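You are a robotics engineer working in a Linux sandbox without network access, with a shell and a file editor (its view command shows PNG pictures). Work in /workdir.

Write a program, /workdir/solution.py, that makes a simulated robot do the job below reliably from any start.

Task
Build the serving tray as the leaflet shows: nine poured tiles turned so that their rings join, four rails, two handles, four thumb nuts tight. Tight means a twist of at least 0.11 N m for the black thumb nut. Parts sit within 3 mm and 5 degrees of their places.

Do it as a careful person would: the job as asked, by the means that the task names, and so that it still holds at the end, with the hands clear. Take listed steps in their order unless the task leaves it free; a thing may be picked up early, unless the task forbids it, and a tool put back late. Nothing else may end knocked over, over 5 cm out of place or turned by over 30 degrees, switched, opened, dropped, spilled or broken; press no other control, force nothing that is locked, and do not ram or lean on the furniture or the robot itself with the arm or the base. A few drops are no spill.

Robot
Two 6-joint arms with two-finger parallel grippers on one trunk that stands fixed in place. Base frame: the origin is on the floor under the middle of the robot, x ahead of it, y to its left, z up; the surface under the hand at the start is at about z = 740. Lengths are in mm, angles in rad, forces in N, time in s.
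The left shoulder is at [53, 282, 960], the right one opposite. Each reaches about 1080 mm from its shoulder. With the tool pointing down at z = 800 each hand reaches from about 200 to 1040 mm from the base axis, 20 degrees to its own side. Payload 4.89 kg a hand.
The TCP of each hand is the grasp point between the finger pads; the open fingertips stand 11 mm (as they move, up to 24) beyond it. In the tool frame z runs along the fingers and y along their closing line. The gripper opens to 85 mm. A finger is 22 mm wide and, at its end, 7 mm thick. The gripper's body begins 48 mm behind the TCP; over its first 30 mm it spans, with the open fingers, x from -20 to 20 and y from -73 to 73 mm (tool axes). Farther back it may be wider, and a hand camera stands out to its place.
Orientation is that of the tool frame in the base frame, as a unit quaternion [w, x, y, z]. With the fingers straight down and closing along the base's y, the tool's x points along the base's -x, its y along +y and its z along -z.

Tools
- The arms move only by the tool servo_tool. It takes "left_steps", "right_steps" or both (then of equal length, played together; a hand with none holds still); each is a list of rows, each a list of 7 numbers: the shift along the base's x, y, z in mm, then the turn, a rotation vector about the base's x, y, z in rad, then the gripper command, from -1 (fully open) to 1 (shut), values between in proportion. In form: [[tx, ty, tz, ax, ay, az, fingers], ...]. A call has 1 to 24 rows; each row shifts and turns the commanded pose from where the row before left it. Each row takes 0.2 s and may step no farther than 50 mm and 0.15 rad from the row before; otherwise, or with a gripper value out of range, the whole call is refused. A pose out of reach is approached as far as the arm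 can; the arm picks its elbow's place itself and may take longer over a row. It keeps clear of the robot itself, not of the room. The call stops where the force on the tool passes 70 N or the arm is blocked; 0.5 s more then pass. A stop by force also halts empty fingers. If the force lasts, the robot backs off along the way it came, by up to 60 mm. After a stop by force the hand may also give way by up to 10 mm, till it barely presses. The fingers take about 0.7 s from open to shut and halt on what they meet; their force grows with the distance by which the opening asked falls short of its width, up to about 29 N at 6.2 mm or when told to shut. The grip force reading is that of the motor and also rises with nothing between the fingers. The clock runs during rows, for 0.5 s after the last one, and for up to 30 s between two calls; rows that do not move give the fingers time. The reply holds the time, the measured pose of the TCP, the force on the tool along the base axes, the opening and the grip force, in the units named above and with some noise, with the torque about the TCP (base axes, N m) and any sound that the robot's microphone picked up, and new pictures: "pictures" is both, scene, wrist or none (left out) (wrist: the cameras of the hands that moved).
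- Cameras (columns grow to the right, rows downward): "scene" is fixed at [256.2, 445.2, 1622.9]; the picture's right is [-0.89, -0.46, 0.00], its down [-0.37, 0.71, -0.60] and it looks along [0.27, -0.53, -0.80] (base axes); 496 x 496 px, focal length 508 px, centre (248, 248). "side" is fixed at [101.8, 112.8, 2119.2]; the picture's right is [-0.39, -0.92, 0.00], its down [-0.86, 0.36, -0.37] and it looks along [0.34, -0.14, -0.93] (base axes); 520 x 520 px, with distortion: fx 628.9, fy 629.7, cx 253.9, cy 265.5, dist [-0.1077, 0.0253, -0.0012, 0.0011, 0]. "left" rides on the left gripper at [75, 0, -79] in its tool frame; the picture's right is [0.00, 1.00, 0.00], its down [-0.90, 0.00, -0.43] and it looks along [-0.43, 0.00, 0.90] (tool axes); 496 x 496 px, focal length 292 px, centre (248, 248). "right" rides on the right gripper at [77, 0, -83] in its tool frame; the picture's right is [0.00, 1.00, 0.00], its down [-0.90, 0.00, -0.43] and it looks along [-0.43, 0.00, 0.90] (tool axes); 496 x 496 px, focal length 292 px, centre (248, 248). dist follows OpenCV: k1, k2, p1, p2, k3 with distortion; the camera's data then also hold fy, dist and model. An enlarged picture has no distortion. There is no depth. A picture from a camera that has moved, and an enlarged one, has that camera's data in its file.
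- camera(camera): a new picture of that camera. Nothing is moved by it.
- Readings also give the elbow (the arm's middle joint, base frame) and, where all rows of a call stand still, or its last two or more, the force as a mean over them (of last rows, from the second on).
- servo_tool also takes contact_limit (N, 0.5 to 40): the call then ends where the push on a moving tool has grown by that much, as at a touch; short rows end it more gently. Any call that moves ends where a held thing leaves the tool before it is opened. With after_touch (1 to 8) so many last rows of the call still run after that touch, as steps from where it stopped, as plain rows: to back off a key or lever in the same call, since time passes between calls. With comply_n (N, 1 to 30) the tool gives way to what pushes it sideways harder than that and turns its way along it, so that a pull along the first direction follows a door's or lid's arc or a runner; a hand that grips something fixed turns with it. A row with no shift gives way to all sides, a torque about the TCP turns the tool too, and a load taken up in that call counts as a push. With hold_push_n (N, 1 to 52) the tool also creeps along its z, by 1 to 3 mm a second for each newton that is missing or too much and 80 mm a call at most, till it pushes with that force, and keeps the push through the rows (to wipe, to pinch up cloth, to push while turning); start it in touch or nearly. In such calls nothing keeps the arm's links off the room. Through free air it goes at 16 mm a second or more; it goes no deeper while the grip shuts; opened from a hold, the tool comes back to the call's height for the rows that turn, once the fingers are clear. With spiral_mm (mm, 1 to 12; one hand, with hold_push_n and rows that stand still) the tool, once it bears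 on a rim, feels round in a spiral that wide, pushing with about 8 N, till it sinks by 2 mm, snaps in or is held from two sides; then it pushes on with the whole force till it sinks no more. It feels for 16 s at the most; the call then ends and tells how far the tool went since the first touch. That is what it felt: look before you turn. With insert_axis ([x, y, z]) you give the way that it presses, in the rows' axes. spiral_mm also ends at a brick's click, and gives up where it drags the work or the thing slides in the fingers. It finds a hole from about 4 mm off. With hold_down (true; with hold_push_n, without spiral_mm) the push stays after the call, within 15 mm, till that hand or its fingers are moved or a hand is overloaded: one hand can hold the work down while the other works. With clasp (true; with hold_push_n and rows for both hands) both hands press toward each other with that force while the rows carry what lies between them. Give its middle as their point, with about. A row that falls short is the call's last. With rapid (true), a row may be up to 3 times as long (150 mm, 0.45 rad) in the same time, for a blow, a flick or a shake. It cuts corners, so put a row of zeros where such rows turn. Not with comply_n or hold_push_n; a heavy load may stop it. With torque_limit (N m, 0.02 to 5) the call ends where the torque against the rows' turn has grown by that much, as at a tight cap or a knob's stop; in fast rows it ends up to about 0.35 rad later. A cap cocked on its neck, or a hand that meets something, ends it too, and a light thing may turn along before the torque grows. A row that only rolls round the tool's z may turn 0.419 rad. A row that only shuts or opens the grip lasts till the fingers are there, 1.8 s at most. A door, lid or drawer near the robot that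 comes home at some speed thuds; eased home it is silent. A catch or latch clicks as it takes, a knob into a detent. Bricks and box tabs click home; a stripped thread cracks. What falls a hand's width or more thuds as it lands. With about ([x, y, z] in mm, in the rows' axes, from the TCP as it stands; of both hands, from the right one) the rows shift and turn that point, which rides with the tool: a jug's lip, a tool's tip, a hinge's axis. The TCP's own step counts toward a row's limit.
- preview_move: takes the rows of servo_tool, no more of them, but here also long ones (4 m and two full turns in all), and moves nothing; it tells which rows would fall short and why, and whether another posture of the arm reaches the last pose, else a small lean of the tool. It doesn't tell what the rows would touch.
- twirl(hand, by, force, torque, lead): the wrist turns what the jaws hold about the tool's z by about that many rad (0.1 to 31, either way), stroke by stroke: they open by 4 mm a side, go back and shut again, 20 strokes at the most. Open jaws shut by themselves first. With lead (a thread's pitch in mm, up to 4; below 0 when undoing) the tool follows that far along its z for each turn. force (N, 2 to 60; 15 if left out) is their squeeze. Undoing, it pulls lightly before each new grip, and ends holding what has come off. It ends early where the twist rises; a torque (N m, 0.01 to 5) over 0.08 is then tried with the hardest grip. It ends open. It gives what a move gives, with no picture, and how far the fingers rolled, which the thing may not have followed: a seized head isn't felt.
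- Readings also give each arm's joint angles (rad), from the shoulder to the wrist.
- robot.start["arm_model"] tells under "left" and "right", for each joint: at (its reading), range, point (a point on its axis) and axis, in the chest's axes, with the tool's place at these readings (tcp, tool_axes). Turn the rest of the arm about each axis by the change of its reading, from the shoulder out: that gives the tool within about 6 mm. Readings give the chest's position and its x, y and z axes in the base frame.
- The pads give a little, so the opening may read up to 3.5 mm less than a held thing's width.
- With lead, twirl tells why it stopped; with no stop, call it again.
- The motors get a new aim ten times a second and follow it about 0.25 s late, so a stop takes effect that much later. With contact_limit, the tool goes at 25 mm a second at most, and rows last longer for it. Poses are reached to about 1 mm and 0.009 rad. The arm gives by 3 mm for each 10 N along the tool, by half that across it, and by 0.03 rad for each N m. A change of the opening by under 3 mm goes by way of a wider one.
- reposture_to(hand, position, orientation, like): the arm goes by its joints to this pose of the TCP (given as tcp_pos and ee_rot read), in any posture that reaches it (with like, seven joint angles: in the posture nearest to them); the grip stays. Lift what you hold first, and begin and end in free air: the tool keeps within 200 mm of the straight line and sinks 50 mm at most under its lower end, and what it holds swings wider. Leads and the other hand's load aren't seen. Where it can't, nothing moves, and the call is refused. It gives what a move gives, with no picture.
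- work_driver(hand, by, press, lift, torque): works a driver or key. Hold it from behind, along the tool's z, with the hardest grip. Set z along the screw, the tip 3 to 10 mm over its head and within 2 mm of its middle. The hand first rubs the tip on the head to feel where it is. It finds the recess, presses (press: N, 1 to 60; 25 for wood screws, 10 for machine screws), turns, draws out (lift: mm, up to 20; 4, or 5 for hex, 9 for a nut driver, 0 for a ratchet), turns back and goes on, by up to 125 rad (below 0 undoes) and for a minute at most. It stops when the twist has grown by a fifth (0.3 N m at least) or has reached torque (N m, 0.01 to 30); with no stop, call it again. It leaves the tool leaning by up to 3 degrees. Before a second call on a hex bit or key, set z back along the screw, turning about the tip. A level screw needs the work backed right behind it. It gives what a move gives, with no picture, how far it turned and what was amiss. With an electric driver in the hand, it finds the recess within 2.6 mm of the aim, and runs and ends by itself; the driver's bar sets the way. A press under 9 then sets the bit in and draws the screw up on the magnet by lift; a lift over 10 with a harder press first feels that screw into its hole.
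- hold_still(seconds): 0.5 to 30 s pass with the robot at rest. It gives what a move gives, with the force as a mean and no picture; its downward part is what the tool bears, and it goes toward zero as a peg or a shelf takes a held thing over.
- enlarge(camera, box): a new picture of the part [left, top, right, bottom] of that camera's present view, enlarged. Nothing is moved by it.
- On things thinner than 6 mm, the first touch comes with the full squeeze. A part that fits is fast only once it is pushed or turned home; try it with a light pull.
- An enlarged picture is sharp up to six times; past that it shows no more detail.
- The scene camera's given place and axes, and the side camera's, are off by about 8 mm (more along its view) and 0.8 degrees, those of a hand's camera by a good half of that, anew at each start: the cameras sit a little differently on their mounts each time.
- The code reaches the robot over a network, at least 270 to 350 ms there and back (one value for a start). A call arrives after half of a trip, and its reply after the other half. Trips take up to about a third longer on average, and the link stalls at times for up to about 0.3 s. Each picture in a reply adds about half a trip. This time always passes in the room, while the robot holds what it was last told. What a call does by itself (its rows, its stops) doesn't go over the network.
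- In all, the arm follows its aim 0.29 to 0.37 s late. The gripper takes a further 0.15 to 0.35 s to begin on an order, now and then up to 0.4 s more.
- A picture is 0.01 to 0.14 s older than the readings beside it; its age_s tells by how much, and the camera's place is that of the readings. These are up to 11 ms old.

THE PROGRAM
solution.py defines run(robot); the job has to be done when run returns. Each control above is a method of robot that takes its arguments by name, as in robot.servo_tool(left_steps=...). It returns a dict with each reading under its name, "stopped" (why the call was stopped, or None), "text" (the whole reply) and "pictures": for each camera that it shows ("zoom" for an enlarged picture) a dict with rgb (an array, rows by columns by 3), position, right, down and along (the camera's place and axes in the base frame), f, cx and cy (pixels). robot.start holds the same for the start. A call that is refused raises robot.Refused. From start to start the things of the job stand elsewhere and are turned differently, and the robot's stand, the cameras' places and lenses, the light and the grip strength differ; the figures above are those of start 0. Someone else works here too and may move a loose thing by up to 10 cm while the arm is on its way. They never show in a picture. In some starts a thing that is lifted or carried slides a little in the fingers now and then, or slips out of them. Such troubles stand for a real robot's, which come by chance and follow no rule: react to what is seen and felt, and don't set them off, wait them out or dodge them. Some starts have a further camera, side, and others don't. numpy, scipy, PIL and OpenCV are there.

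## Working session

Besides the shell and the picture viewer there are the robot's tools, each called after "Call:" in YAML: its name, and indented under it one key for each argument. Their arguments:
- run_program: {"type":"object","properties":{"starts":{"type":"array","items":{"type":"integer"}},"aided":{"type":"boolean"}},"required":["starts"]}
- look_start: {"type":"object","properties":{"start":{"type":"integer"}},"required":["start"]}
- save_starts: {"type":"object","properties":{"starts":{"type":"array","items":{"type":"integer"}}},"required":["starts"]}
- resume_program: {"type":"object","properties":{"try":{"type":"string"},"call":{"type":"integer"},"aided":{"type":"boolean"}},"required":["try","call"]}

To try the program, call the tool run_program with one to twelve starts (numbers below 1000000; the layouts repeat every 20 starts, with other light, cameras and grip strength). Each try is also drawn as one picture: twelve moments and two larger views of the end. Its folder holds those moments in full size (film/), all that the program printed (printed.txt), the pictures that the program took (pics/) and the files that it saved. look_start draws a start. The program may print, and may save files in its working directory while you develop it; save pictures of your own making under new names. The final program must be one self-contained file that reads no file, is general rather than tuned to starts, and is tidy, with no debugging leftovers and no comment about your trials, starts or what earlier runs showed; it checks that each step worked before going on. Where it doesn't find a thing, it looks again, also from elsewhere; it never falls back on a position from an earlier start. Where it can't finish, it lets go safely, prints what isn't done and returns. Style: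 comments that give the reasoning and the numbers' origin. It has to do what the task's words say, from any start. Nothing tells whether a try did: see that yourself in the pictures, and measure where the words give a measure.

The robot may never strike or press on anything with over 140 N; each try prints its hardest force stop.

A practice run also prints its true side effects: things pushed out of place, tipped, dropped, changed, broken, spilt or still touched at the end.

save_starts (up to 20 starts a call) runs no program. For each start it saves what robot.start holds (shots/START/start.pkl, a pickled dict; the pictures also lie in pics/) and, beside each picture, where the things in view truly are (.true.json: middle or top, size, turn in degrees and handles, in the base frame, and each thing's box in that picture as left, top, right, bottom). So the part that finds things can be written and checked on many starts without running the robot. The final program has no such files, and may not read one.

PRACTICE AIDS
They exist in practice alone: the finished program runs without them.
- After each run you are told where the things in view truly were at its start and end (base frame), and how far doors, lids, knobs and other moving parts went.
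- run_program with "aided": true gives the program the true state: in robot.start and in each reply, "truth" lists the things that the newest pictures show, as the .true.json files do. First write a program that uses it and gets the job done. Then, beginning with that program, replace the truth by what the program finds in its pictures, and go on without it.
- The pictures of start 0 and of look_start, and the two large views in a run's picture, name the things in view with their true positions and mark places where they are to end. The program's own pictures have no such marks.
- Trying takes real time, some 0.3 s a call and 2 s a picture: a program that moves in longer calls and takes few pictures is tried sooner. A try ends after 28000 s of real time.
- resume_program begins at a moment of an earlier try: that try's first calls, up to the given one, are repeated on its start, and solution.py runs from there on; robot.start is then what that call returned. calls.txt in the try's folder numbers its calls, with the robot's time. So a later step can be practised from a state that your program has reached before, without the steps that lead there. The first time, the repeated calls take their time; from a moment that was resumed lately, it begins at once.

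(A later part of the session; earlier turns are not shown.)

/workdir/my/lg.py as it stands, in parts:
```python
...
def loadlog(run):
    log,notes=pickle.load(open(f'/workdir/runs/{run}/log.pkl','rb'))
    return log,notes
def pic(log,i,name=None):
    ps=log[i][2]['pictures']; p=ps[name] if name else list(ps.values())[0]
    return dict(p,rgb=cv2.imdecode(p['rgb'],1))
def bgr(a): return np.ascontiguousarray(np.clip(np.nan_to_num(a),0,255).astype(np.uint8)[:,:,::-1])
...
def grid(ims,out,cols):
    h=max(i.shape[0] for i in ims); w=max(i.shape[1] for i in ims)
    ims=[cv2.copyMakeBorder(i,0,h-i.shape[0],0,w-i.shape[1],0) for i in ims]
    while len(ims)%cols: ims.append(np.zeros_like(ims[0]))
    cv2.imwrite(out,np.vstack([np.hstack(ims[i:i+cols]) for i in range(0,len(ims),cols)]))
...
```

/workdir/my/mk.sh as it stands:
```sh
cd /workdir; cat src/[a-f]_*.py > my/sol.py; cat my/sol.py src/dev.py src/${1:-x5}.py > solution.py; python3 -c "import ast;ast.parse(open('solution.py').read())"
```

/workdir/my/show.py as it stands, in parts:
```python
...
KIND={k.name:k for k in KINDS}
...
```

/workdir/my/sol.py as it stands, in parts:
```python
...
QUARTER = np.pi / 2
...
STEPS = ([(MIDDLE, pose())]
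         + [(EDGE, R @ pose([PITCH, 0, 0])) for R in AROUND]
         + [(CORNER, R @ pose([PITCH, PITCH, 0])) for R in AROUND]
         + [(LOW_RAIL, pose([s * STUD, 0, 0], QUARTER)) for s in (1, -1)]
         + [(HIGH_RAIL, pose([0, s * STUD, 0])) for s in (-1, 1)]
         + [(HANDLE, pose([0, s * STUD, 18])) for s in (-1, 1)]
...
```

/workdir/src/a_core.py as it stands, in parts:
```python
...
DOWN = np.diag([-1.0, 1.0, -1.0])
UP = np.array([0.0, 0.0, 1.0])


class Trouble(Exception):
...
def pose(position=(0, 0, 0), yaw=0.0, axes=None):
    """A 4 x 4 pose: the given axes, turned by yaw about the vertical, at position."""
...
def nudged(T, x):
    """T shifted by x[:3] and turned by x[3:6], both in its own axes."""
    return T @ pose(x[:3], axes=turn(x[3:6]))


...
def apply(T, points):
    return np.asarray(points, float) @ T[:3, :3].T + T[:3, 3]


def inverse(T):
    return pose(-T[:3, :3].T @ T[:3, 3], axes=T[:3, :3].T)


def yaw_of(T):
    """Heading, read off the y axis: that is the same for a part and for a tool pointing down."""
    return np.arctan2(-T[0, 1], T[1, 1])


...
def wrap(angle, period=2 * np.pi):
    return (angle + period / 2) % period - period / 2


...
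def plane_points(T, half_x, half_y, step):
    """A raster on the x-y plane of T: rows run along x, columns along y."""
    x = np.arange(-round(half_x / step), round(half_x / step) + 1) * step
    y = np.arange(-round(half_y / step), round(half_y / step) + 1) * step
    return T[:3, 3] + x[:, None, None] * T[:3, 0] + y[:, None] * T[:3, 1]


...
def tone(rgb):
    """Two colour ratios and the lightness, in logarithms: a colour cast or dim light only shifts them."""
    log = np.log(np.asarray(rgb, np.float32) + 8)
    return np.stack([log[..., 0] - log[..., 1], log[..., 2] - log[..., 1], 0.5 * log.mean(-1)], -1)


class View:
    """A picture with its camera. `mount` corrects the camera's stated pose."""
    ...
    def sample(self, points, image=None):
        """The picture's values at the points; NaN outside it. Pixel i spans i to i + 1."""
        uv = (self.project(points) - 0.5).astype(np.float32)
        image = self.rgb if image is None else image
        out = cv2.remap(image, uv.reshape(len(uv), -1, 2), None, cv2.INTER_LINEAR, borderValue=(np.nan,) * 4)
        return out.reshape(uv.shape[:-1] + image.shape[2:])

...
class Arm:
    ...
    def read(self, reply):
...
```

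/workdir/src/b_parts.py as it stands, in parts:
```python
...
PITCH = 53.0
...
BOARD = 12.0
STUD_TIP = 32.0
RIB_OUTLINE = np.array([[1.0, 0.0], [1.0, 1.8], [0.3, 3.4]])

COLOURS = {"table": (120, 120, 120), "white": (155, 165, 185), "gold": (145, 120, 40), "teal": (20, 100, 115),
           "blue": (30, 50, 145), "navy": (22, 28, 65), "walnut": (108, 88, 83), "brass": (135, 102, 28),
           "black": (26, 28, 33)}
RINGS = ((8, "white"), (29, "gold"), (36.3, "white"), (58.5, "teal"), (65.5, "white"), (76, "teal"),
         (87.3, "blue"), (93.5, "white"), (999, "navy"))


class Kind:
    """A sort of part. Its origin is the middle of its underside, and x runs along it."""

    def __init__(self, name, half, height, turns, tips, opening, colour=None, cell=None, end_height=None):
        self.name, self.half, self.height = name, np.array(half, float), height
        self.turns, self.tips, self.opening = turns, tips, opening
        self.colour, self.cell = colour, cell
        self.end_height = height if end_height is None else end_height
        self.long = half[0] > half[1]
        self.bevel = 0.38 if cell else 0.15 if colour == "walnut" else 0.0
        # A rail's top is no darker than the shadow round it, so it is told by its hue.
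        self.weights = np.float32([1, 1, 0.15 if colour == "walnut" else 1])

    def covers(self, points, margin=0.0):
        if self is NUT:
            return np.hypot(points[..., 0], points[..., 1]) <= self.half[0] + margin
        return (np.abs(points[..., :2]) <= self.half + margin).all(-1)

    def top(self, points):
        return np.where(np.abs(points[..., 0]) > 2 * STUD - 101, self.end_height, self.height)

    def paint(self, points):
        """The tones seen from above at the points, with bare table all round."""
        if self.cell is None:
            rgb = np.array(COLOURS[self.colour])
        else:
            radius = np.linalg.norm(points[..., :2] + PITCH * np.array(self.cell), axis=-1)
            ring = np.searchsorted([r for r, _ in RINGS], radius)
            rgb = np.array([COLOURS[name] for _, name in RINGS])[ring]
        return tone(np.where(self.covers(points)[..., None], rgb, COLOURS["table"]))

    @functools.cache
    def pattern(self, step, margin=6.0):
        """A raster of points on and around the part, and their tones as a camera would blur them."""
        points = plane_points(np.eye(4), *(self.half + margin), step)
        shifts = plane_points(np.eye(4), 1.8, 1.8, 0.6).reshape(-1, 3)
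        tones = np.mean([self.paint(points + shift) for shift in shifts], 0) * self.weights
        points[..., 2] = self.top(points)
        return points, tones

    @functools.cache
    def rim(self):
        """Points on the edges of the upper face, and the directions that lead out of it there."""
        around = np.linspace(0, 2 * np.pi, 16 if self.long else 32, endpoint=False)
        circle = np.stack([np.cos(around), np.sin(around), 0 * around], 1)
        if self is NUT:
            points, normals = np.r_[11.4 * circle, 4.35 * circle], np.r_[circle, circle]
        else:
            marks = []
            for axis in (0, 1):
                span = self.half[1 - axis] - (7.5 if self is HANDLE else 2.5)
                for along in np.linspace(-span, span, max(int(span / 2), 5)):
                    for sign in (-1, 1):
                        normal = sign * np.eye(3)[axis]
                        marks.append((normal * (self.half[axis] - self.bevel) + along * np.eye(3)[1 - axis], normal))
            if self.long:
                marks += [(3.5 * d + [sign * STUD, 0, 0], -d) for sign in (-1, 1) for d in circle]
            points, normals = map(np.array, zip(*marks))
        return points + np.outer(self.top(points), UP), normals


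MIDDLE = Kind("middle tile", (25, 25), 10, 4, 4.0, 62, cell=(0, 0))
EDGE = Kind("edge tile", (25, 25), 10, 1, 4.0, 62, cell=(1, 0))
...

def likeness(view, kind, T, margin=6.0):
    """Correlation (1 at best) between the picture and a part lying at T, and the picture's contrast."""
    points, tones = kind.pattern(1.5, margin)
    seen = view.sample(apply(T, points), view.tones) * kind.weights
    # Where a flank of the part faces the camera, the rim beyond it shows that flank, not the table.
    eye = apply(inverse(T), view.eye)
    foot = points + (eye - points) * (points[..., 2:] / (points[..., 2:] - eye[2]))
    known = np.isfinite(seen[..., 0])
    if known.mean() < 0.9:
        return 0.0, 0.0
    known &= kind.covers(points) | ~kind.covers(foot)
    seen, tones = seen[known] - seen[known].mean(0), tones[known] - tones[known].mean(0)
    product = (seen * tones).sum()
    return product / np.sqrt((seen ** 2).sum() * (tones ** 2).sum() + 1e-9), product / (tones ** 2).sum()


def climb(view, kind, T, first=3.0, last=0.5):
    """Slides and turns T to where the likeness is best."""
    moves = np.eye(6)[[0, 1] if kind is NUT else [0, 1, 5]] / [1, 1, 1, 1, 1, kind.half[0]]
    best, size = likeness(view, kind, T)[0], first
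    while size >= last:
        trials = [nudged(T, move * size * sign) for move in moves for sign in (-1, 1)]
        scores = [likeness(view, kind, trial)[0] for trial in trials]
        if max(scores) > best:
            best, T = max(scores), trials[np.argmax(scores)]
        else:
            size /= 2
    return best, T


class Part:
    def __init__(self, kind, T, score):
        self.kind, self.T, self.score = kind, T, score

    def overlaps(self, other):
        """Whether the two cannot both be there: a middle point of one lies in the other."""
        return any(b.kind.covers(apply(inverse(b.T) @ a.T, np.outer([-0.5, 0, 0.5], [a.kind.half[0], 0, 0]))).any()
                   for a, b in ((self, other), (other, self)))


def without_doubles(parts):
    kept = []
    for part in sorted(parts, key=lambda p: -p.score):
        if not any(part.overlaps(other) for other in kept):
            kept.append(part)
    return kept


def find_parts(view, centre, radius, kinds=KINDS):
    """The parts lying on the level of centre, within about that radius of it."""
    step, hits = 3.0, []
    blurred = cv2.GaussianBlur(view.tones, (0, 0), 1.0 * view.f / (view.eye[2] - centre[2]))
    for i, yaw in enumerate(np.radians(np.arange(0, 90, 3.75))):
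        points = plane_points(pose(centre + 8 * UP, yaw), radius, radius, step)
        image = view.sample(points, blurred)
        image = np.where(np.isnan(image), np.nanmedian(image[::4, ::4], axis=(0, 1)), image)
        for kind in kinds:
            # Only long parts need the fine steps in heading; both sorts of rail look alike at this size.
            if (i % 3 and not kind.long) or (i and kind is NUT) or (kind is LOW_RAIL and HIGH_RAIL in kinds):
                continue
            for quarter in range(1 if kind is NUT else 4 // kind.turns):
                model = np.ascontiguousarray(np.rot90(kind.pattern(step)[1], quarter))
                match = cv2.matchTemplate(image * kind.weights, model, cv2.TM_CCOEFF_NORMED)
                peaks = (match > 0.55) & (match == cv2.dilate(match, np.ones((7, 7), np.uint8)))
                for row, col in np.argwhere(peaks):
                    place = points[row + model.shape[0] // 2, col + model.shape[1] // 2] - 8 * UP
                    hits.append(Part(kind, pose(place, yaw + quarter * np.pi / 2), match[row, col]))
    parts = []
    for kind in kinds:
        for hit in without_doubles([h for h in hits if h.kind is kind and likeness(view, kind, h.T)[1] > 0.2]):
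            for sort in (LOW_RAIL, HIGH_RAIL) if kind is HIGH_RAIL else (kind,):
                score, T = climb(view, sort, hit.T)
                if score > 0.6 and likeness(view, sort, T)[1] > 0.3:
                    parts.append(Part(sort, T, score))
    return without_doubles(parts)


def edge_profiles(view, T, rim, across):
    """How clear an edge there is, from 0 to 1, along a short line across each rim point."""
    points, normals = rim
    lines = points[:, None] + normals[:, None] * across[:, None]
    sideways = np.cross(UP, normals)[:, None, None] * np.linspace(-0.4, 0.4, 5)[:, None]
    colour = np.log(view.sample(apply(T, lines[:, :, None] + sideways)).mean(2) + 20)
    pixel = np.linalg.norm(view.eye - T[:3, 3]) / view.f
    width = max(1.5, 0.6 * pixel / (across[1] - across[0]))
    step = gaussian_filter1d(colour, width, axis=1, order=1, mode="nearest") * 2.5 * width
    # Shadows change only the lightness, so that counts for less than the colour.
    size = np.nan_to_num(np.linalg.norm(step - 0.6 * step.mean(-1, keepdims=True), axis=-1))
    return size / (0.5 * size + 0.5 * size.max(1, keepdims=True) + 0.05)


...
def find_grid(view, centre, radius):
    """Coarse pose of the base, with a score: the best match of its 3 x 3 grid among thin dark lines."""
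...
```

```bash
cd /workdir && python3 - <<'E'
import re
s=open('src/b_parts.py').read()

# ---- Kind
a=s.index('COLOURS = {'); b=s.index('    @functools.cache\n    def rim(self):')
s=s[:a]+'''COLOURS = {"table": (120, 120, 120), "white": (155, 165, 185), "gold": (145, 120, 40), "teal": (20, 100, 115),
           "blue": (30, 50, 145), "navy": (22, 28, 65), "walnut": (108, 88, 83), "brass": (135, 102, 28),
           "black": (26, 28, 33), "wood": (118, 85, 66)}
RINGS = ((8, "white"), (29, "gold"), (36.3, "white"), (58.5, "teal"), (65.5, "white"), (76, "teal"),
         (87.3, "blue"), (93.5, "white"), (999, "navy"))


class Kind:
    """A sort of part. Its origin is the middle of its underside, and x runs along it."""

    def __init__(self, name, half, height, turns, tips, colour=None, cell=None, end_height=None):
        self.name, self.half, self.height = name, np.array(half, float), height
        self.turns, self.tips, self.colour, self.cell = turns, tips, colour, cell
        self.end_height = height if end_height is None else end_height
        self.long = half[0] > half[1]
        self.bevel = 0.38 if cell else 0.15 if colour == "walnut" else 0.0
        self.width, self.tall = (10, 36) if colour == "brass" else (2 * half[1], height)
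        # A rail's top is no darker than the shadow round it, so it is told by its hue.
        self.weights = np.float32([1, 1, 0.15 if colour == "walnut" else 1])

    def covers(self, points, margin=0.0):
        if self is NUT:
            return np.hypot(points[..., 0], points[..., 1]) <= self.half[0] + margin
        return (np.abs(points[..., :2]) <= self.half + margin).all(-1)

    def top(self, points):
        return np.where(np.abs(points[..., 0]) > SHOULDER, self.end_height, self.height)

    def paint(self, points):
        """The colours of the part's upper face at the points."""
        if self.cell is None:
            return np.array(COLOURS[self.colour])
        radius = np.linalg.norm(points[..., :2] + PITCH * np.array(self.cell), axis=-1)
        return np.array([COLOURS[name] for _, name in RINGS])[np.searchsorted([r for r, _ in RINGS], radius)]

    @functools.cache
    def pattern(self, step, margin=6.0):
        """A raster of points on the part and on the table round it, and their tones as a camera blurs them."""
        half = np.round((self.half + margin) / step) * step
        points = plane_points(np.eye(4), *half, step / 3)
        tones = tone(np.where(self.covers(points)[..., None], self.paint(points), COLOURS["table"]))
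        tones = cv2.GaussianBlur(tones, (0, 0), 1.2 / (step / 3))[::3, ::3] * self.weights
        points = points[::3, ::3]
        points[..., 2] = self.top(points)
        return points, tones

'''+s[b:]
s=s.replace('STUD_TIP = 32.0\n','STUD_TIP = 32.0\nSHOULDER = 81.0\nRIB = 3.4\n').replace('[0.3, 3.4]]','[0.3, RIB]]')
s=s.replace('''        around = np.linspace(0, 2 * np.pi, 16 if self.long else 32, endpoint=False)
        circle = np.stack([np.cos(around), np.sin(around), 0 * around], 1)
        if self is NUT:
            points, normals = np.r_[11.4 * circle, 4.35 * circle], np.r_[circle, circle]
''','''        if self is NUT:
            points, normals = np.r_[11.4 * CIRCLE, 4.35 * CIRCLE], np.r_[CIRCLE, CIRCLE]
''').replace('for sign in (-1, 1) for d in circle]','for sign in (-1, 1) for d in CIRCLE[::2]]')
s=s.replace('RIB_OUTLINE = ','CIRCLE = np.array([[np.cos(a), np.sin(a), 0] for a in np.arange(32) * np.pi / 16])\nSTUD_RIM = np.r_[2 * CIRCLE, 3 * CIRCLE - UP], np.r_[CIRCLE, CIRCLE]\nRIB_OUTLINE = ')

a=s.index('MIDDLE = Kind('); b=s.index('def likeness(')
s=s[:a]+'''class Tray(Kind):
    """The base with the parts that are in place on it, taken as one thing. Its origin is on the base's top."""

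    def __init__(self, done=()):
        super().__init__("base", (101, 101), 0, 4, (), "wood")
        self.done = tuple(done)
        self.cells = [tuple(np.round(slot[:2, 3] / PITCH).astype(int)) for kind, slot in done if kind.cell]

    def paint(self, points):
        flat = np.abs(points[..., :2])
        ribs = (np.abs(wrap(flat - PITCH / 2, PITCH)).min(-1) < 1.3) & (flat.max(-1) < SHOULDER)
        rgb = np.where(ribs[..., None], COLOURS["black"], COLOURS["wood"])
        for kind, slot in self.done:
            local = apply(inverse(slot), points)
            covered = kind.covers(local)
            rgb[covered] = kind.paint(local[covered])
        return rgb

    def top(self, points):
        height = np.zeros(points.shape[:-1])
        for kind, slot in self.done:
            height[kind.covers(apply(inverse(slot), points), 1.5)] = slot[2, 3] + kind.height
        return height

    def rim(self):
        """The rims of the tiles."""
        rims = [(apply(slot, kind.rim()[0]), kind.rim()[1] @ slot[:3, :3].T) for kind, slot in self.done if kind.cell]
        return [np.concatenate(both) for both in zip(*rims)]


MIDDLE = Kind("middle tile", (25, 25), 10, 4, (2.5, 5.5), cell=(0, 0))
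EDGE = Kind("edge tile", (25, 25), 10, 1, (2.5, 5.5), cell=(1, 0))
CORNER = Kind("corner tile", (25, 25), 10, 1, (4, 5.5), cell=(1, 1))
LOW_RAIL = Kind("lower rail", (101, 10), 18, 2, (11, 13.5), "walnut", end_height=9)
HIGH_RAIL = Kind("upper rail", (101, 10), 18, 2, (11, 13.5), "walnut")
HANDLE = Kind("handle", (101, 10), 3, 2, (14, 22), "brass")
NUT = Kind("thumb nut", (12, 12), 11, 1, (3, 5.5), "black")
RAILS = (LOW_RAIL, HIGH_RAIL)
KINDS = (MIDDLE, EDGE, CORNER, *RAILS, HANDLE, NUT)


'''+s[b:]

a=s.index('def climb('); b=s.index('class Part:')
s=s[:a]+'''def climb(views, kind, T, axes=(0, 1, 5), first=3.0, last=0.5):
    """Slides and turns T, along and about these of its axes, to where the likeness is best."""
    def score(trial):
        return np.mean([likeness(view, kind, trial)[0] for view in views])

    moves = np.eye(6)[list(axes)] / [1, 1, 1, 25, kind.half[0], kind.half[0]]
    best, size = score(T), first
    while size >= last:
        trials = [nudged(T, move * size * sign) for move in moves for sign in (-1, 1)]
        scores = [score(trial) for trial in trials]
        if max(scores) > best + 1e-4:
            best, T = max(scores), trials[np.argmax(scores)]
        else:
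            size /= 2
    return best, T


'''+s[b:]

a=s.index('def find_parts('); b=s.index('def edge_profiles(')
s=s[:a]+'''def find_parts(view, frame, radius, kinds=KINDS, least=0.6):
    """The parts that lie level with the frame, within about that radius of it, and are at least that alike."""
    step, hits = 3.0, []
    blurred = cv2.GaussianBlur(view.tones, (0, 0), 1.0 * view.f / (view.eye[2] - frame[2, 3]))
    for i, yaw in enumerate(yaw_of(frame) + np.radians(np.arange(-45, 45, 3.75))):
        points = plane_points(pose(frame[:3, 3] + 8 * UP, yaw), radius, radius, step)
        image = view.sample(points, blurred)
        image = np.where(np.isnan(image), np.nanmedian(image[::4, ::4], axis=(0, 1)), image)
        for kind in kinds:
            # Only large parts need the fine steps in heading; both sorts of rail look alike at this size.
            if (i % 3 and kind.half[0] < 50) or (i and kind is NUT) or (kind is LOW_RAIL and HIGH_RAIL in kinds):
                continue
            for quarter in range(1 if kind is NUT else 4 // kind.turns):
                model = np.ascontiguousarray(np.rot90(kind.pattern(step)[1], quarter))
                match = cv2.matchTemplate(image * kind.weights, model, cv2.TM_CCOEFF_NORMED)
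                peaks = (match > least - 0.05) & (match == cv2.dilate(match, np.ones((7, 7), np.uint8)))
                for row, col in np.argwhere(peaks):
                    place = points[row + model.shape[0] // 2, col + model.shape[1] // 2] - 8 * UP
                    hits.append(Part(kind, pose(place, yaw + quarter * QUARTER), match[row, col]))
    parts = []
    for kind in kinds:
        for hit in without_doubles([h for h in hits if h.kind is kind and likeness(view, kind, h.T)[1] > 0.2]):
            for sort in RAILS if kind in RAILS else (kind,):
                score, T = climb([view], sort, hit.T)
                if score > least and likeness(view, sort, T)[1] > 0.3:
                    parts.append(Part(sort, T, score))
    return without_doubles(parts)


'''+s[b:]
s=s.replace('''        self.kind, self.T, self.score = kind, T, score
''','''        self.kind, self.T, self.score = kind, T, score
        self.sure = False
''')
open('src/b_parts.py','w').write(s)
s=open('src/a_core.py').read()
s=s.replace('UP = np.array([0.0, 0.0, 1.0])\n','UP = np.array([0.0, 0.0, 1.0])\nQUARTER = np.pi / 2\n')
open('src/a_core.py','w').write(s)
E
sh my/mk.sh x5; cat > my/t2.py <<'E'
from show import *
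import time
for run in sorted(glob.glob('/workdir/runs/01[12]_start*')):
    run=run.split('/')[-1]; log,notes=loadlog(run); P=[n for n in notes if n[0]=='prepared'][0]
    i=[i for i,l in enumerate(log) if l[0]=='camera'][0]; v=View(pic(log,i)); v.rgb[272:]=v.tones[272:]=np.nan
    t=time.time(); ps=find_parts(v,pose([620,0,752]),330,[Tray()],0.4); t=time.time()-t
    print(run,[(round(p.score,2),(inverse(P[4])@p.T)[:2,3],round(np.degrees(yaw_of(inverse(P[4])@p.T)),1)) for p in ps],round(t,1),round(find_grid(v,np.array([620,0,752.]),330)[0],2),end=' | ')
    out=[]
    for n in notes:
        if n[0]=='placed':
            pass
    print()
E
cd my && python3 t2.py
```

```text
011_start40 [(np.float32(0.55), array([-12.53,   3.58]), np.float64(-0.4))] 1.6 0.74 | 
011_start41 [(np.float32(0.52), array([ 3.34, -2.89]), np.float64(-0.2))] 1.0 0.71 | 
011_start42 [(np.float32(0.52), array([ 0.53, -7.34]), np.float64(-0.8))] 1.1 0.66 | 
011_start43 [(np.float32(0.53), array([3.32, 7.51]), np.float64(0.0))] 0.9 0.67 | 
011_start44 [(np.float32(0.57), array([1.92, 2.65]), np.float64(0.1))] 1.3 0.73 | 
011_start45 [] 0.7 0.57 | 
012_start46 [(np.float32(0.46), array([-6.31, -1.79]), np.float64(-0.3))] 1.3 0.65 | 
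012_start47 [(np.float32(0.63), array([4.61, 0.61]), np.float64(0.1))] 1.1 0.72 | 
012_start48 [(np.float32(0.66), array([-6.54,  2.94]), np.float64(-0.6))] 1.1 0.8 | 
012_start49 [(np.float32(0.54), array([-4.12,  1.21]), np.float64(0.5))] 1.1 0.74 | 
012_start50 [(np.float32(0.43), array([1.65, 3.41]), np.float64(0.3))] 1.6 0.75 | 
012_start51 [(np.float32(0.62), array([9.03, 0.05]), np.float64(-0.1))] 1.3 0.76 | 
012_start52 [(np.float32(0.45), array([-3.19,  0.83]), np.float64(0.0))] 1.9 0.73 | 
012_start53 [(np.float32(0.53), array([-10.52,   0.99]), np.float64(0.4))] 1.6 0.75 | 
012_start54 [] 1.9 0.67 | 
012_start55 [] 0.6 0.46 | 
012_start56 [(np.float32(0.64), array([ 0.18, -1.15]), np.float64(-0.4))] 1.6 0.71 | 
012_start57 [(np.float32(0.4), array([-52.57,  -3.79]), np.float64(-0.7))] 1.4 0.66 | 
```

```bash
cd /workdir/my && cat > t2.py <<'E'
from show import *
ims=[]
for run in sorted(glob.glob('/workdir/runs/01[12]_start*')):
    run=run.split('/')[-1]; log,notes=loadlog(run); P=[n for n in notes if n[0]=='prepared'][0]
    i=[i for i,l in enumerate(log) if l[0]=='camera'][0]; v=View(pic(log,i),P[5])
    B=P[4]; pts=plane_points(B,125,125,1.); t=v.sample(pts,v.tones); L=np.abs(plane_points(np.eye(4),125,125,1.)[...,:2]).max(-1)
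    tab=np.nanmedian(t[(L>104)&(L<108)],0); w=np.nanmedian(t[L<98],0)
    print(run,(w-tab),np.nanstd(t[(L<98)&(L>84)],0))
    ims.append(bgr(v.sample(pts)))
grid(ims,'o.png',6)
print(tone(COLOURS['wood'])-tone(COLOURS['table']))
E
python3 t2.py
```

```text
011_start40 [ 0.2  -0.2  -0.11] [0.03 0.05 0.06]
011_start41 [ 0.19 -0.16 -0.14] [0.03 0.05 0.08]
011_start42 [ 0.2  -0.17 -0.15] [0.03 0.05 0.09]
011_start43 [ 0.19 -0.16 -0.15] [0.03 0.05 0.08]
011_start44 [ 0.2  -0.2  -0.17] [0.02 0.04 0.07]
011_start45 [ 0.21 -0.2  -0.16] [0.02 0.04 0.08]
012_start46 [ 0.19 -0.16 -0.16] [0.03 0.06 0.07]
012_start47 [ 0.2  -0.18 -0.17] [0.03 0.05 0.07]
012_start48 [ 0.2  -0.19 -0.11] [0.03 0.04 0.08]
012_start49 [ 0.2  -0.19 -0.15] [0.03 0.05 0.08]
012_start50 [ 0.17 -0.11 -0.1 ] [0.03 0.06 0.09]
012_start51 [ 0.21 -0.21 -0.14] [0.03 0.05 0.07]
012_start52 [ 0.19 -0.16 -0.13] [0.03 0.06 0.09]
012_start53 [ 0.2  -0.18 -0.12] [0.03 0.05 0.07]
012_start54 [ 0.21 -0.21 -0.15] [0.03 0.05 0.08]
012_start55 [ 0.2  -0.17 -0.06] [0.11 0.1  0.16]
012_start56 [ 0.19 -0.16 -0.12] [0.03 0.05 0.07]
012_start57 [ 0.21 -0.2  -0.16] [0.02 0.04 0.08]
[ 0.3  -0.23 -0.15]
```

View /workdir/my/o.png

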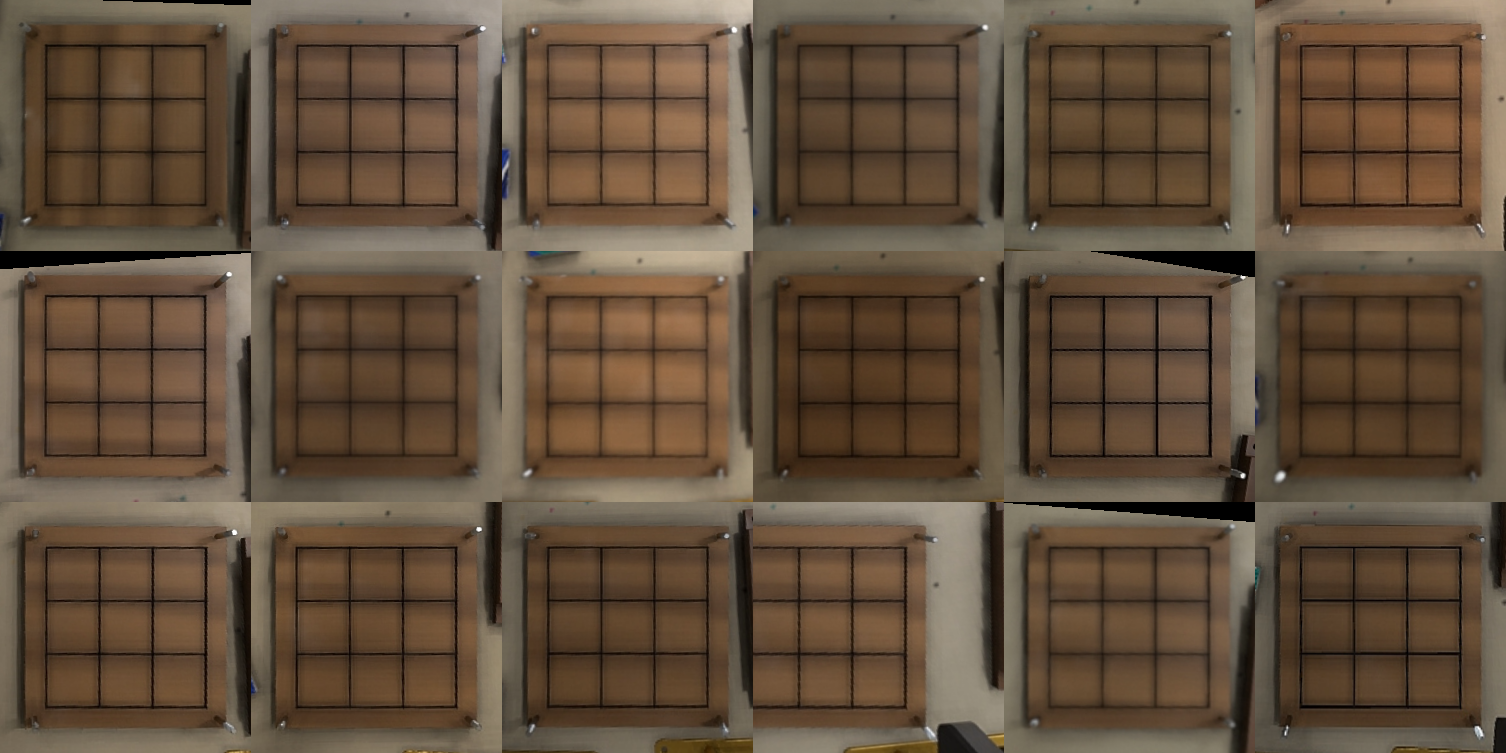

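```bash
cd /workdir && python3 - <<'E'
s=open('src/b_parts.py').read()
s=s.replace('''        tones = tone(np.where(self.covers(points)[..., None], self.paint(points), COLOURS["table"]))
        tones = cv2.GaussianBlur(tones, (0, 0), 1.2 / (step / 3))[::3, ::3] * self.weights
''','''        rgb = np.where(self.covers(points)[..., None], self.paint(points), COLOURS["table"]).astype(np.float32)
        tones = tone(cv2.GaussianBlur(rgb, (0, 0), 1.2 / (step / 3))[::3, ::3]) * self.weights
''').replace('"wood": (118, 85, 66)','"wood": (109, 88, 72)')
open('src/b_parts.py','w').write(s)
E
sh my/mk.sh x5; cat > my/t2.py <<'E'
from show import *
import time
np.set_printoptions(legacy='1.25')
for run in sorted(glob.glob('/workdir/runs/01[12]_start*')):
    run=run.split('/')[-1]; log,notes=loadlog(run); P=[n for n in notes if n[0]=='prepared'][0]
    i=[i for i,l in enumerate(log) if l[0]=='camera'][0]; v=View(pic(log,i)); v.rgb[272:]=v.tones[272:]=np.nan
    t=time.time(); ps=find_parts(v,pose([620,0,752]),330,[Tray()],0.3); t=time.time()-t
    print(run,P[4][:2,3],round(np.degrees(yaw_of(P[4])),1),[(round(float(p.score),2),(inverse(P[4])@p.T)[:2,3].round().tolist(),round(np.degrees(yaw_of(inverse(P[4])@p.T)),1)) for p in ps],round(t,1))
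log,notes=loadlog('011_start41'); done=[]; P=[n for n in notes if n[0]=='prepared'][0]; B=P[4]
for n in notes:
    if n[0]=='placed':
        k=KIND[n[3]]; slot=min([s for kk,s in STEPS if kk is k],key=lambda s:np.linalg.norm((B@s-n[6])[:2,3])); done.append((k,slot))
        v=View(pic(log,n[2]),n[5]); B0=n[6]@inverse(slot); t=time.time(); tr=Tray(done)
        sc,T=climb([v],tr,nudged(B0,[5,-4,0,0,0,0.02])); d=inverse(B0)@T
        print(n[2],n[3],round(sc,2),d[:2,3],round(np.degrees(yaw_of(d)),2),round(time.time()-t,1))
E
cd my && python3 t2.py
```

```text
011_start40 [579.44 -54.93] 2.1 [(0.6, [-13.0, 4.0], -0.4)] 2.9
011_start41 [600.94  69.33] 2.6 [(0.59, [3.0, -2.0], 0.3)] 2.1
011_start42 [631.58  86.26] -1.7 [(0.59, [1.0, -7.0], -0.8)] 2.9
011_start43 [598.68  80.24] -0.0 [(0.58, [3.0, 8.0], 0.0)] 2.1
011_start44 [661.78  -1.43] 4.0 [(0.66, [2.0, 3.0], 0.1)] 2.1
011_start45 [710.21  33.11] -2.4 [(0.3, [-54.0, 1.0], -0.1)] 1.7
012_start46 [563.1   44.64] -3.5 [(0.52, [-6.0, -2.0], -0.3)] 1.7
012_start47 [586.14  21.15] -0.1 [(0.7, [5.0, 1.0], 0.1)] 2.3
012_start48 [604.88 -67.93] -2.3 [(0.72, [-7.0, 3.0], -0.6)] 2.2
012_start49 [609.19  35.65] -3.0 [(0.61, [-4.0, 1.0], 0.5)] 2.2
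012_start50 [557.21 137.25] 8.9 [(0.49, [2.0, 3.0], 0.3)] 1.7
012_start51 [655.75 -75.65] 2.2 [(0.69, [9.0, 0.0], -0.1)] 1.9
012_start52 [631.46  90.9 ] -2.5 [(0.52, [-4.0, 1.0], 0.0)] 2.6
012_start53 [603.49  31.71] -1.6 [(0.62, [-11.0, 1.0], 0.4)] 2.4
012_start54 [673.78 -12.23] -1.5 [(0.41, [-8.0, 1.0], -0.7)] 2.2
012_start55 [725.89 141.21] -5.2 [] 1.8
012_start56 [553.23  41.13] 4.6 [(0.69, [0.0, -1.0], -0.4)] 2.4
012_start57 [715.98  31.84] 1.1 [(0.45, [-53.0, -4.0], -0.7)] 1.6
64 middle tile 0.8 [0.43 0.36] -0.13 1.3
85 edge tile 0.86 [ 0.44 -1.14] -0.13 1.0
103 edge tile 0.87 [ 0.44 -1.14] -0.13 1.0
118 edge tile 0.86 [-0.31 -0.34] 0.29 1.0
134 edge tile 0.85 [-0.31 -0.34] 0.29 1.1
148 corner tile 0.85 [-0.31 -0.37] 0.29 1.2
161 corner tile 0.85 [ 0.44 -0.34] 0.29 1.1
177 corner tile 0.84 [-0.34 -0.34] 0.29 1.4
193 corner tile 0.84 [ 0.41 -0.34] 0.29 1.3
213 lower rail 0.84 [-0.34 -0.34] 0.29 1.6
230 lower rail 0.83 [-0.34 -0.34] 0.29 1.3
252 upper rail 0.85 [-0.31 -0.34] 0.29 1.4
269 upper rail 0.86 [-0.34 -0.34] 0.29 1.4
289 handle 0.84 [-0.31 -0.34] 0.29 1.3
310 handle 0.78 [-0.31 -0.34] 0.29 1.3
331 thumb nut 0.79 [-0.34 -0.34] 0.29 1.4
357 thumb nut 0.78 [4.94 3.5 ] -1.83 1.3
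373 thumb nut 0.78 [4.87 4.25] -1.41 1.4
389 thumb nut 0.78 [4.88 4.25] -1.83 1.5
```

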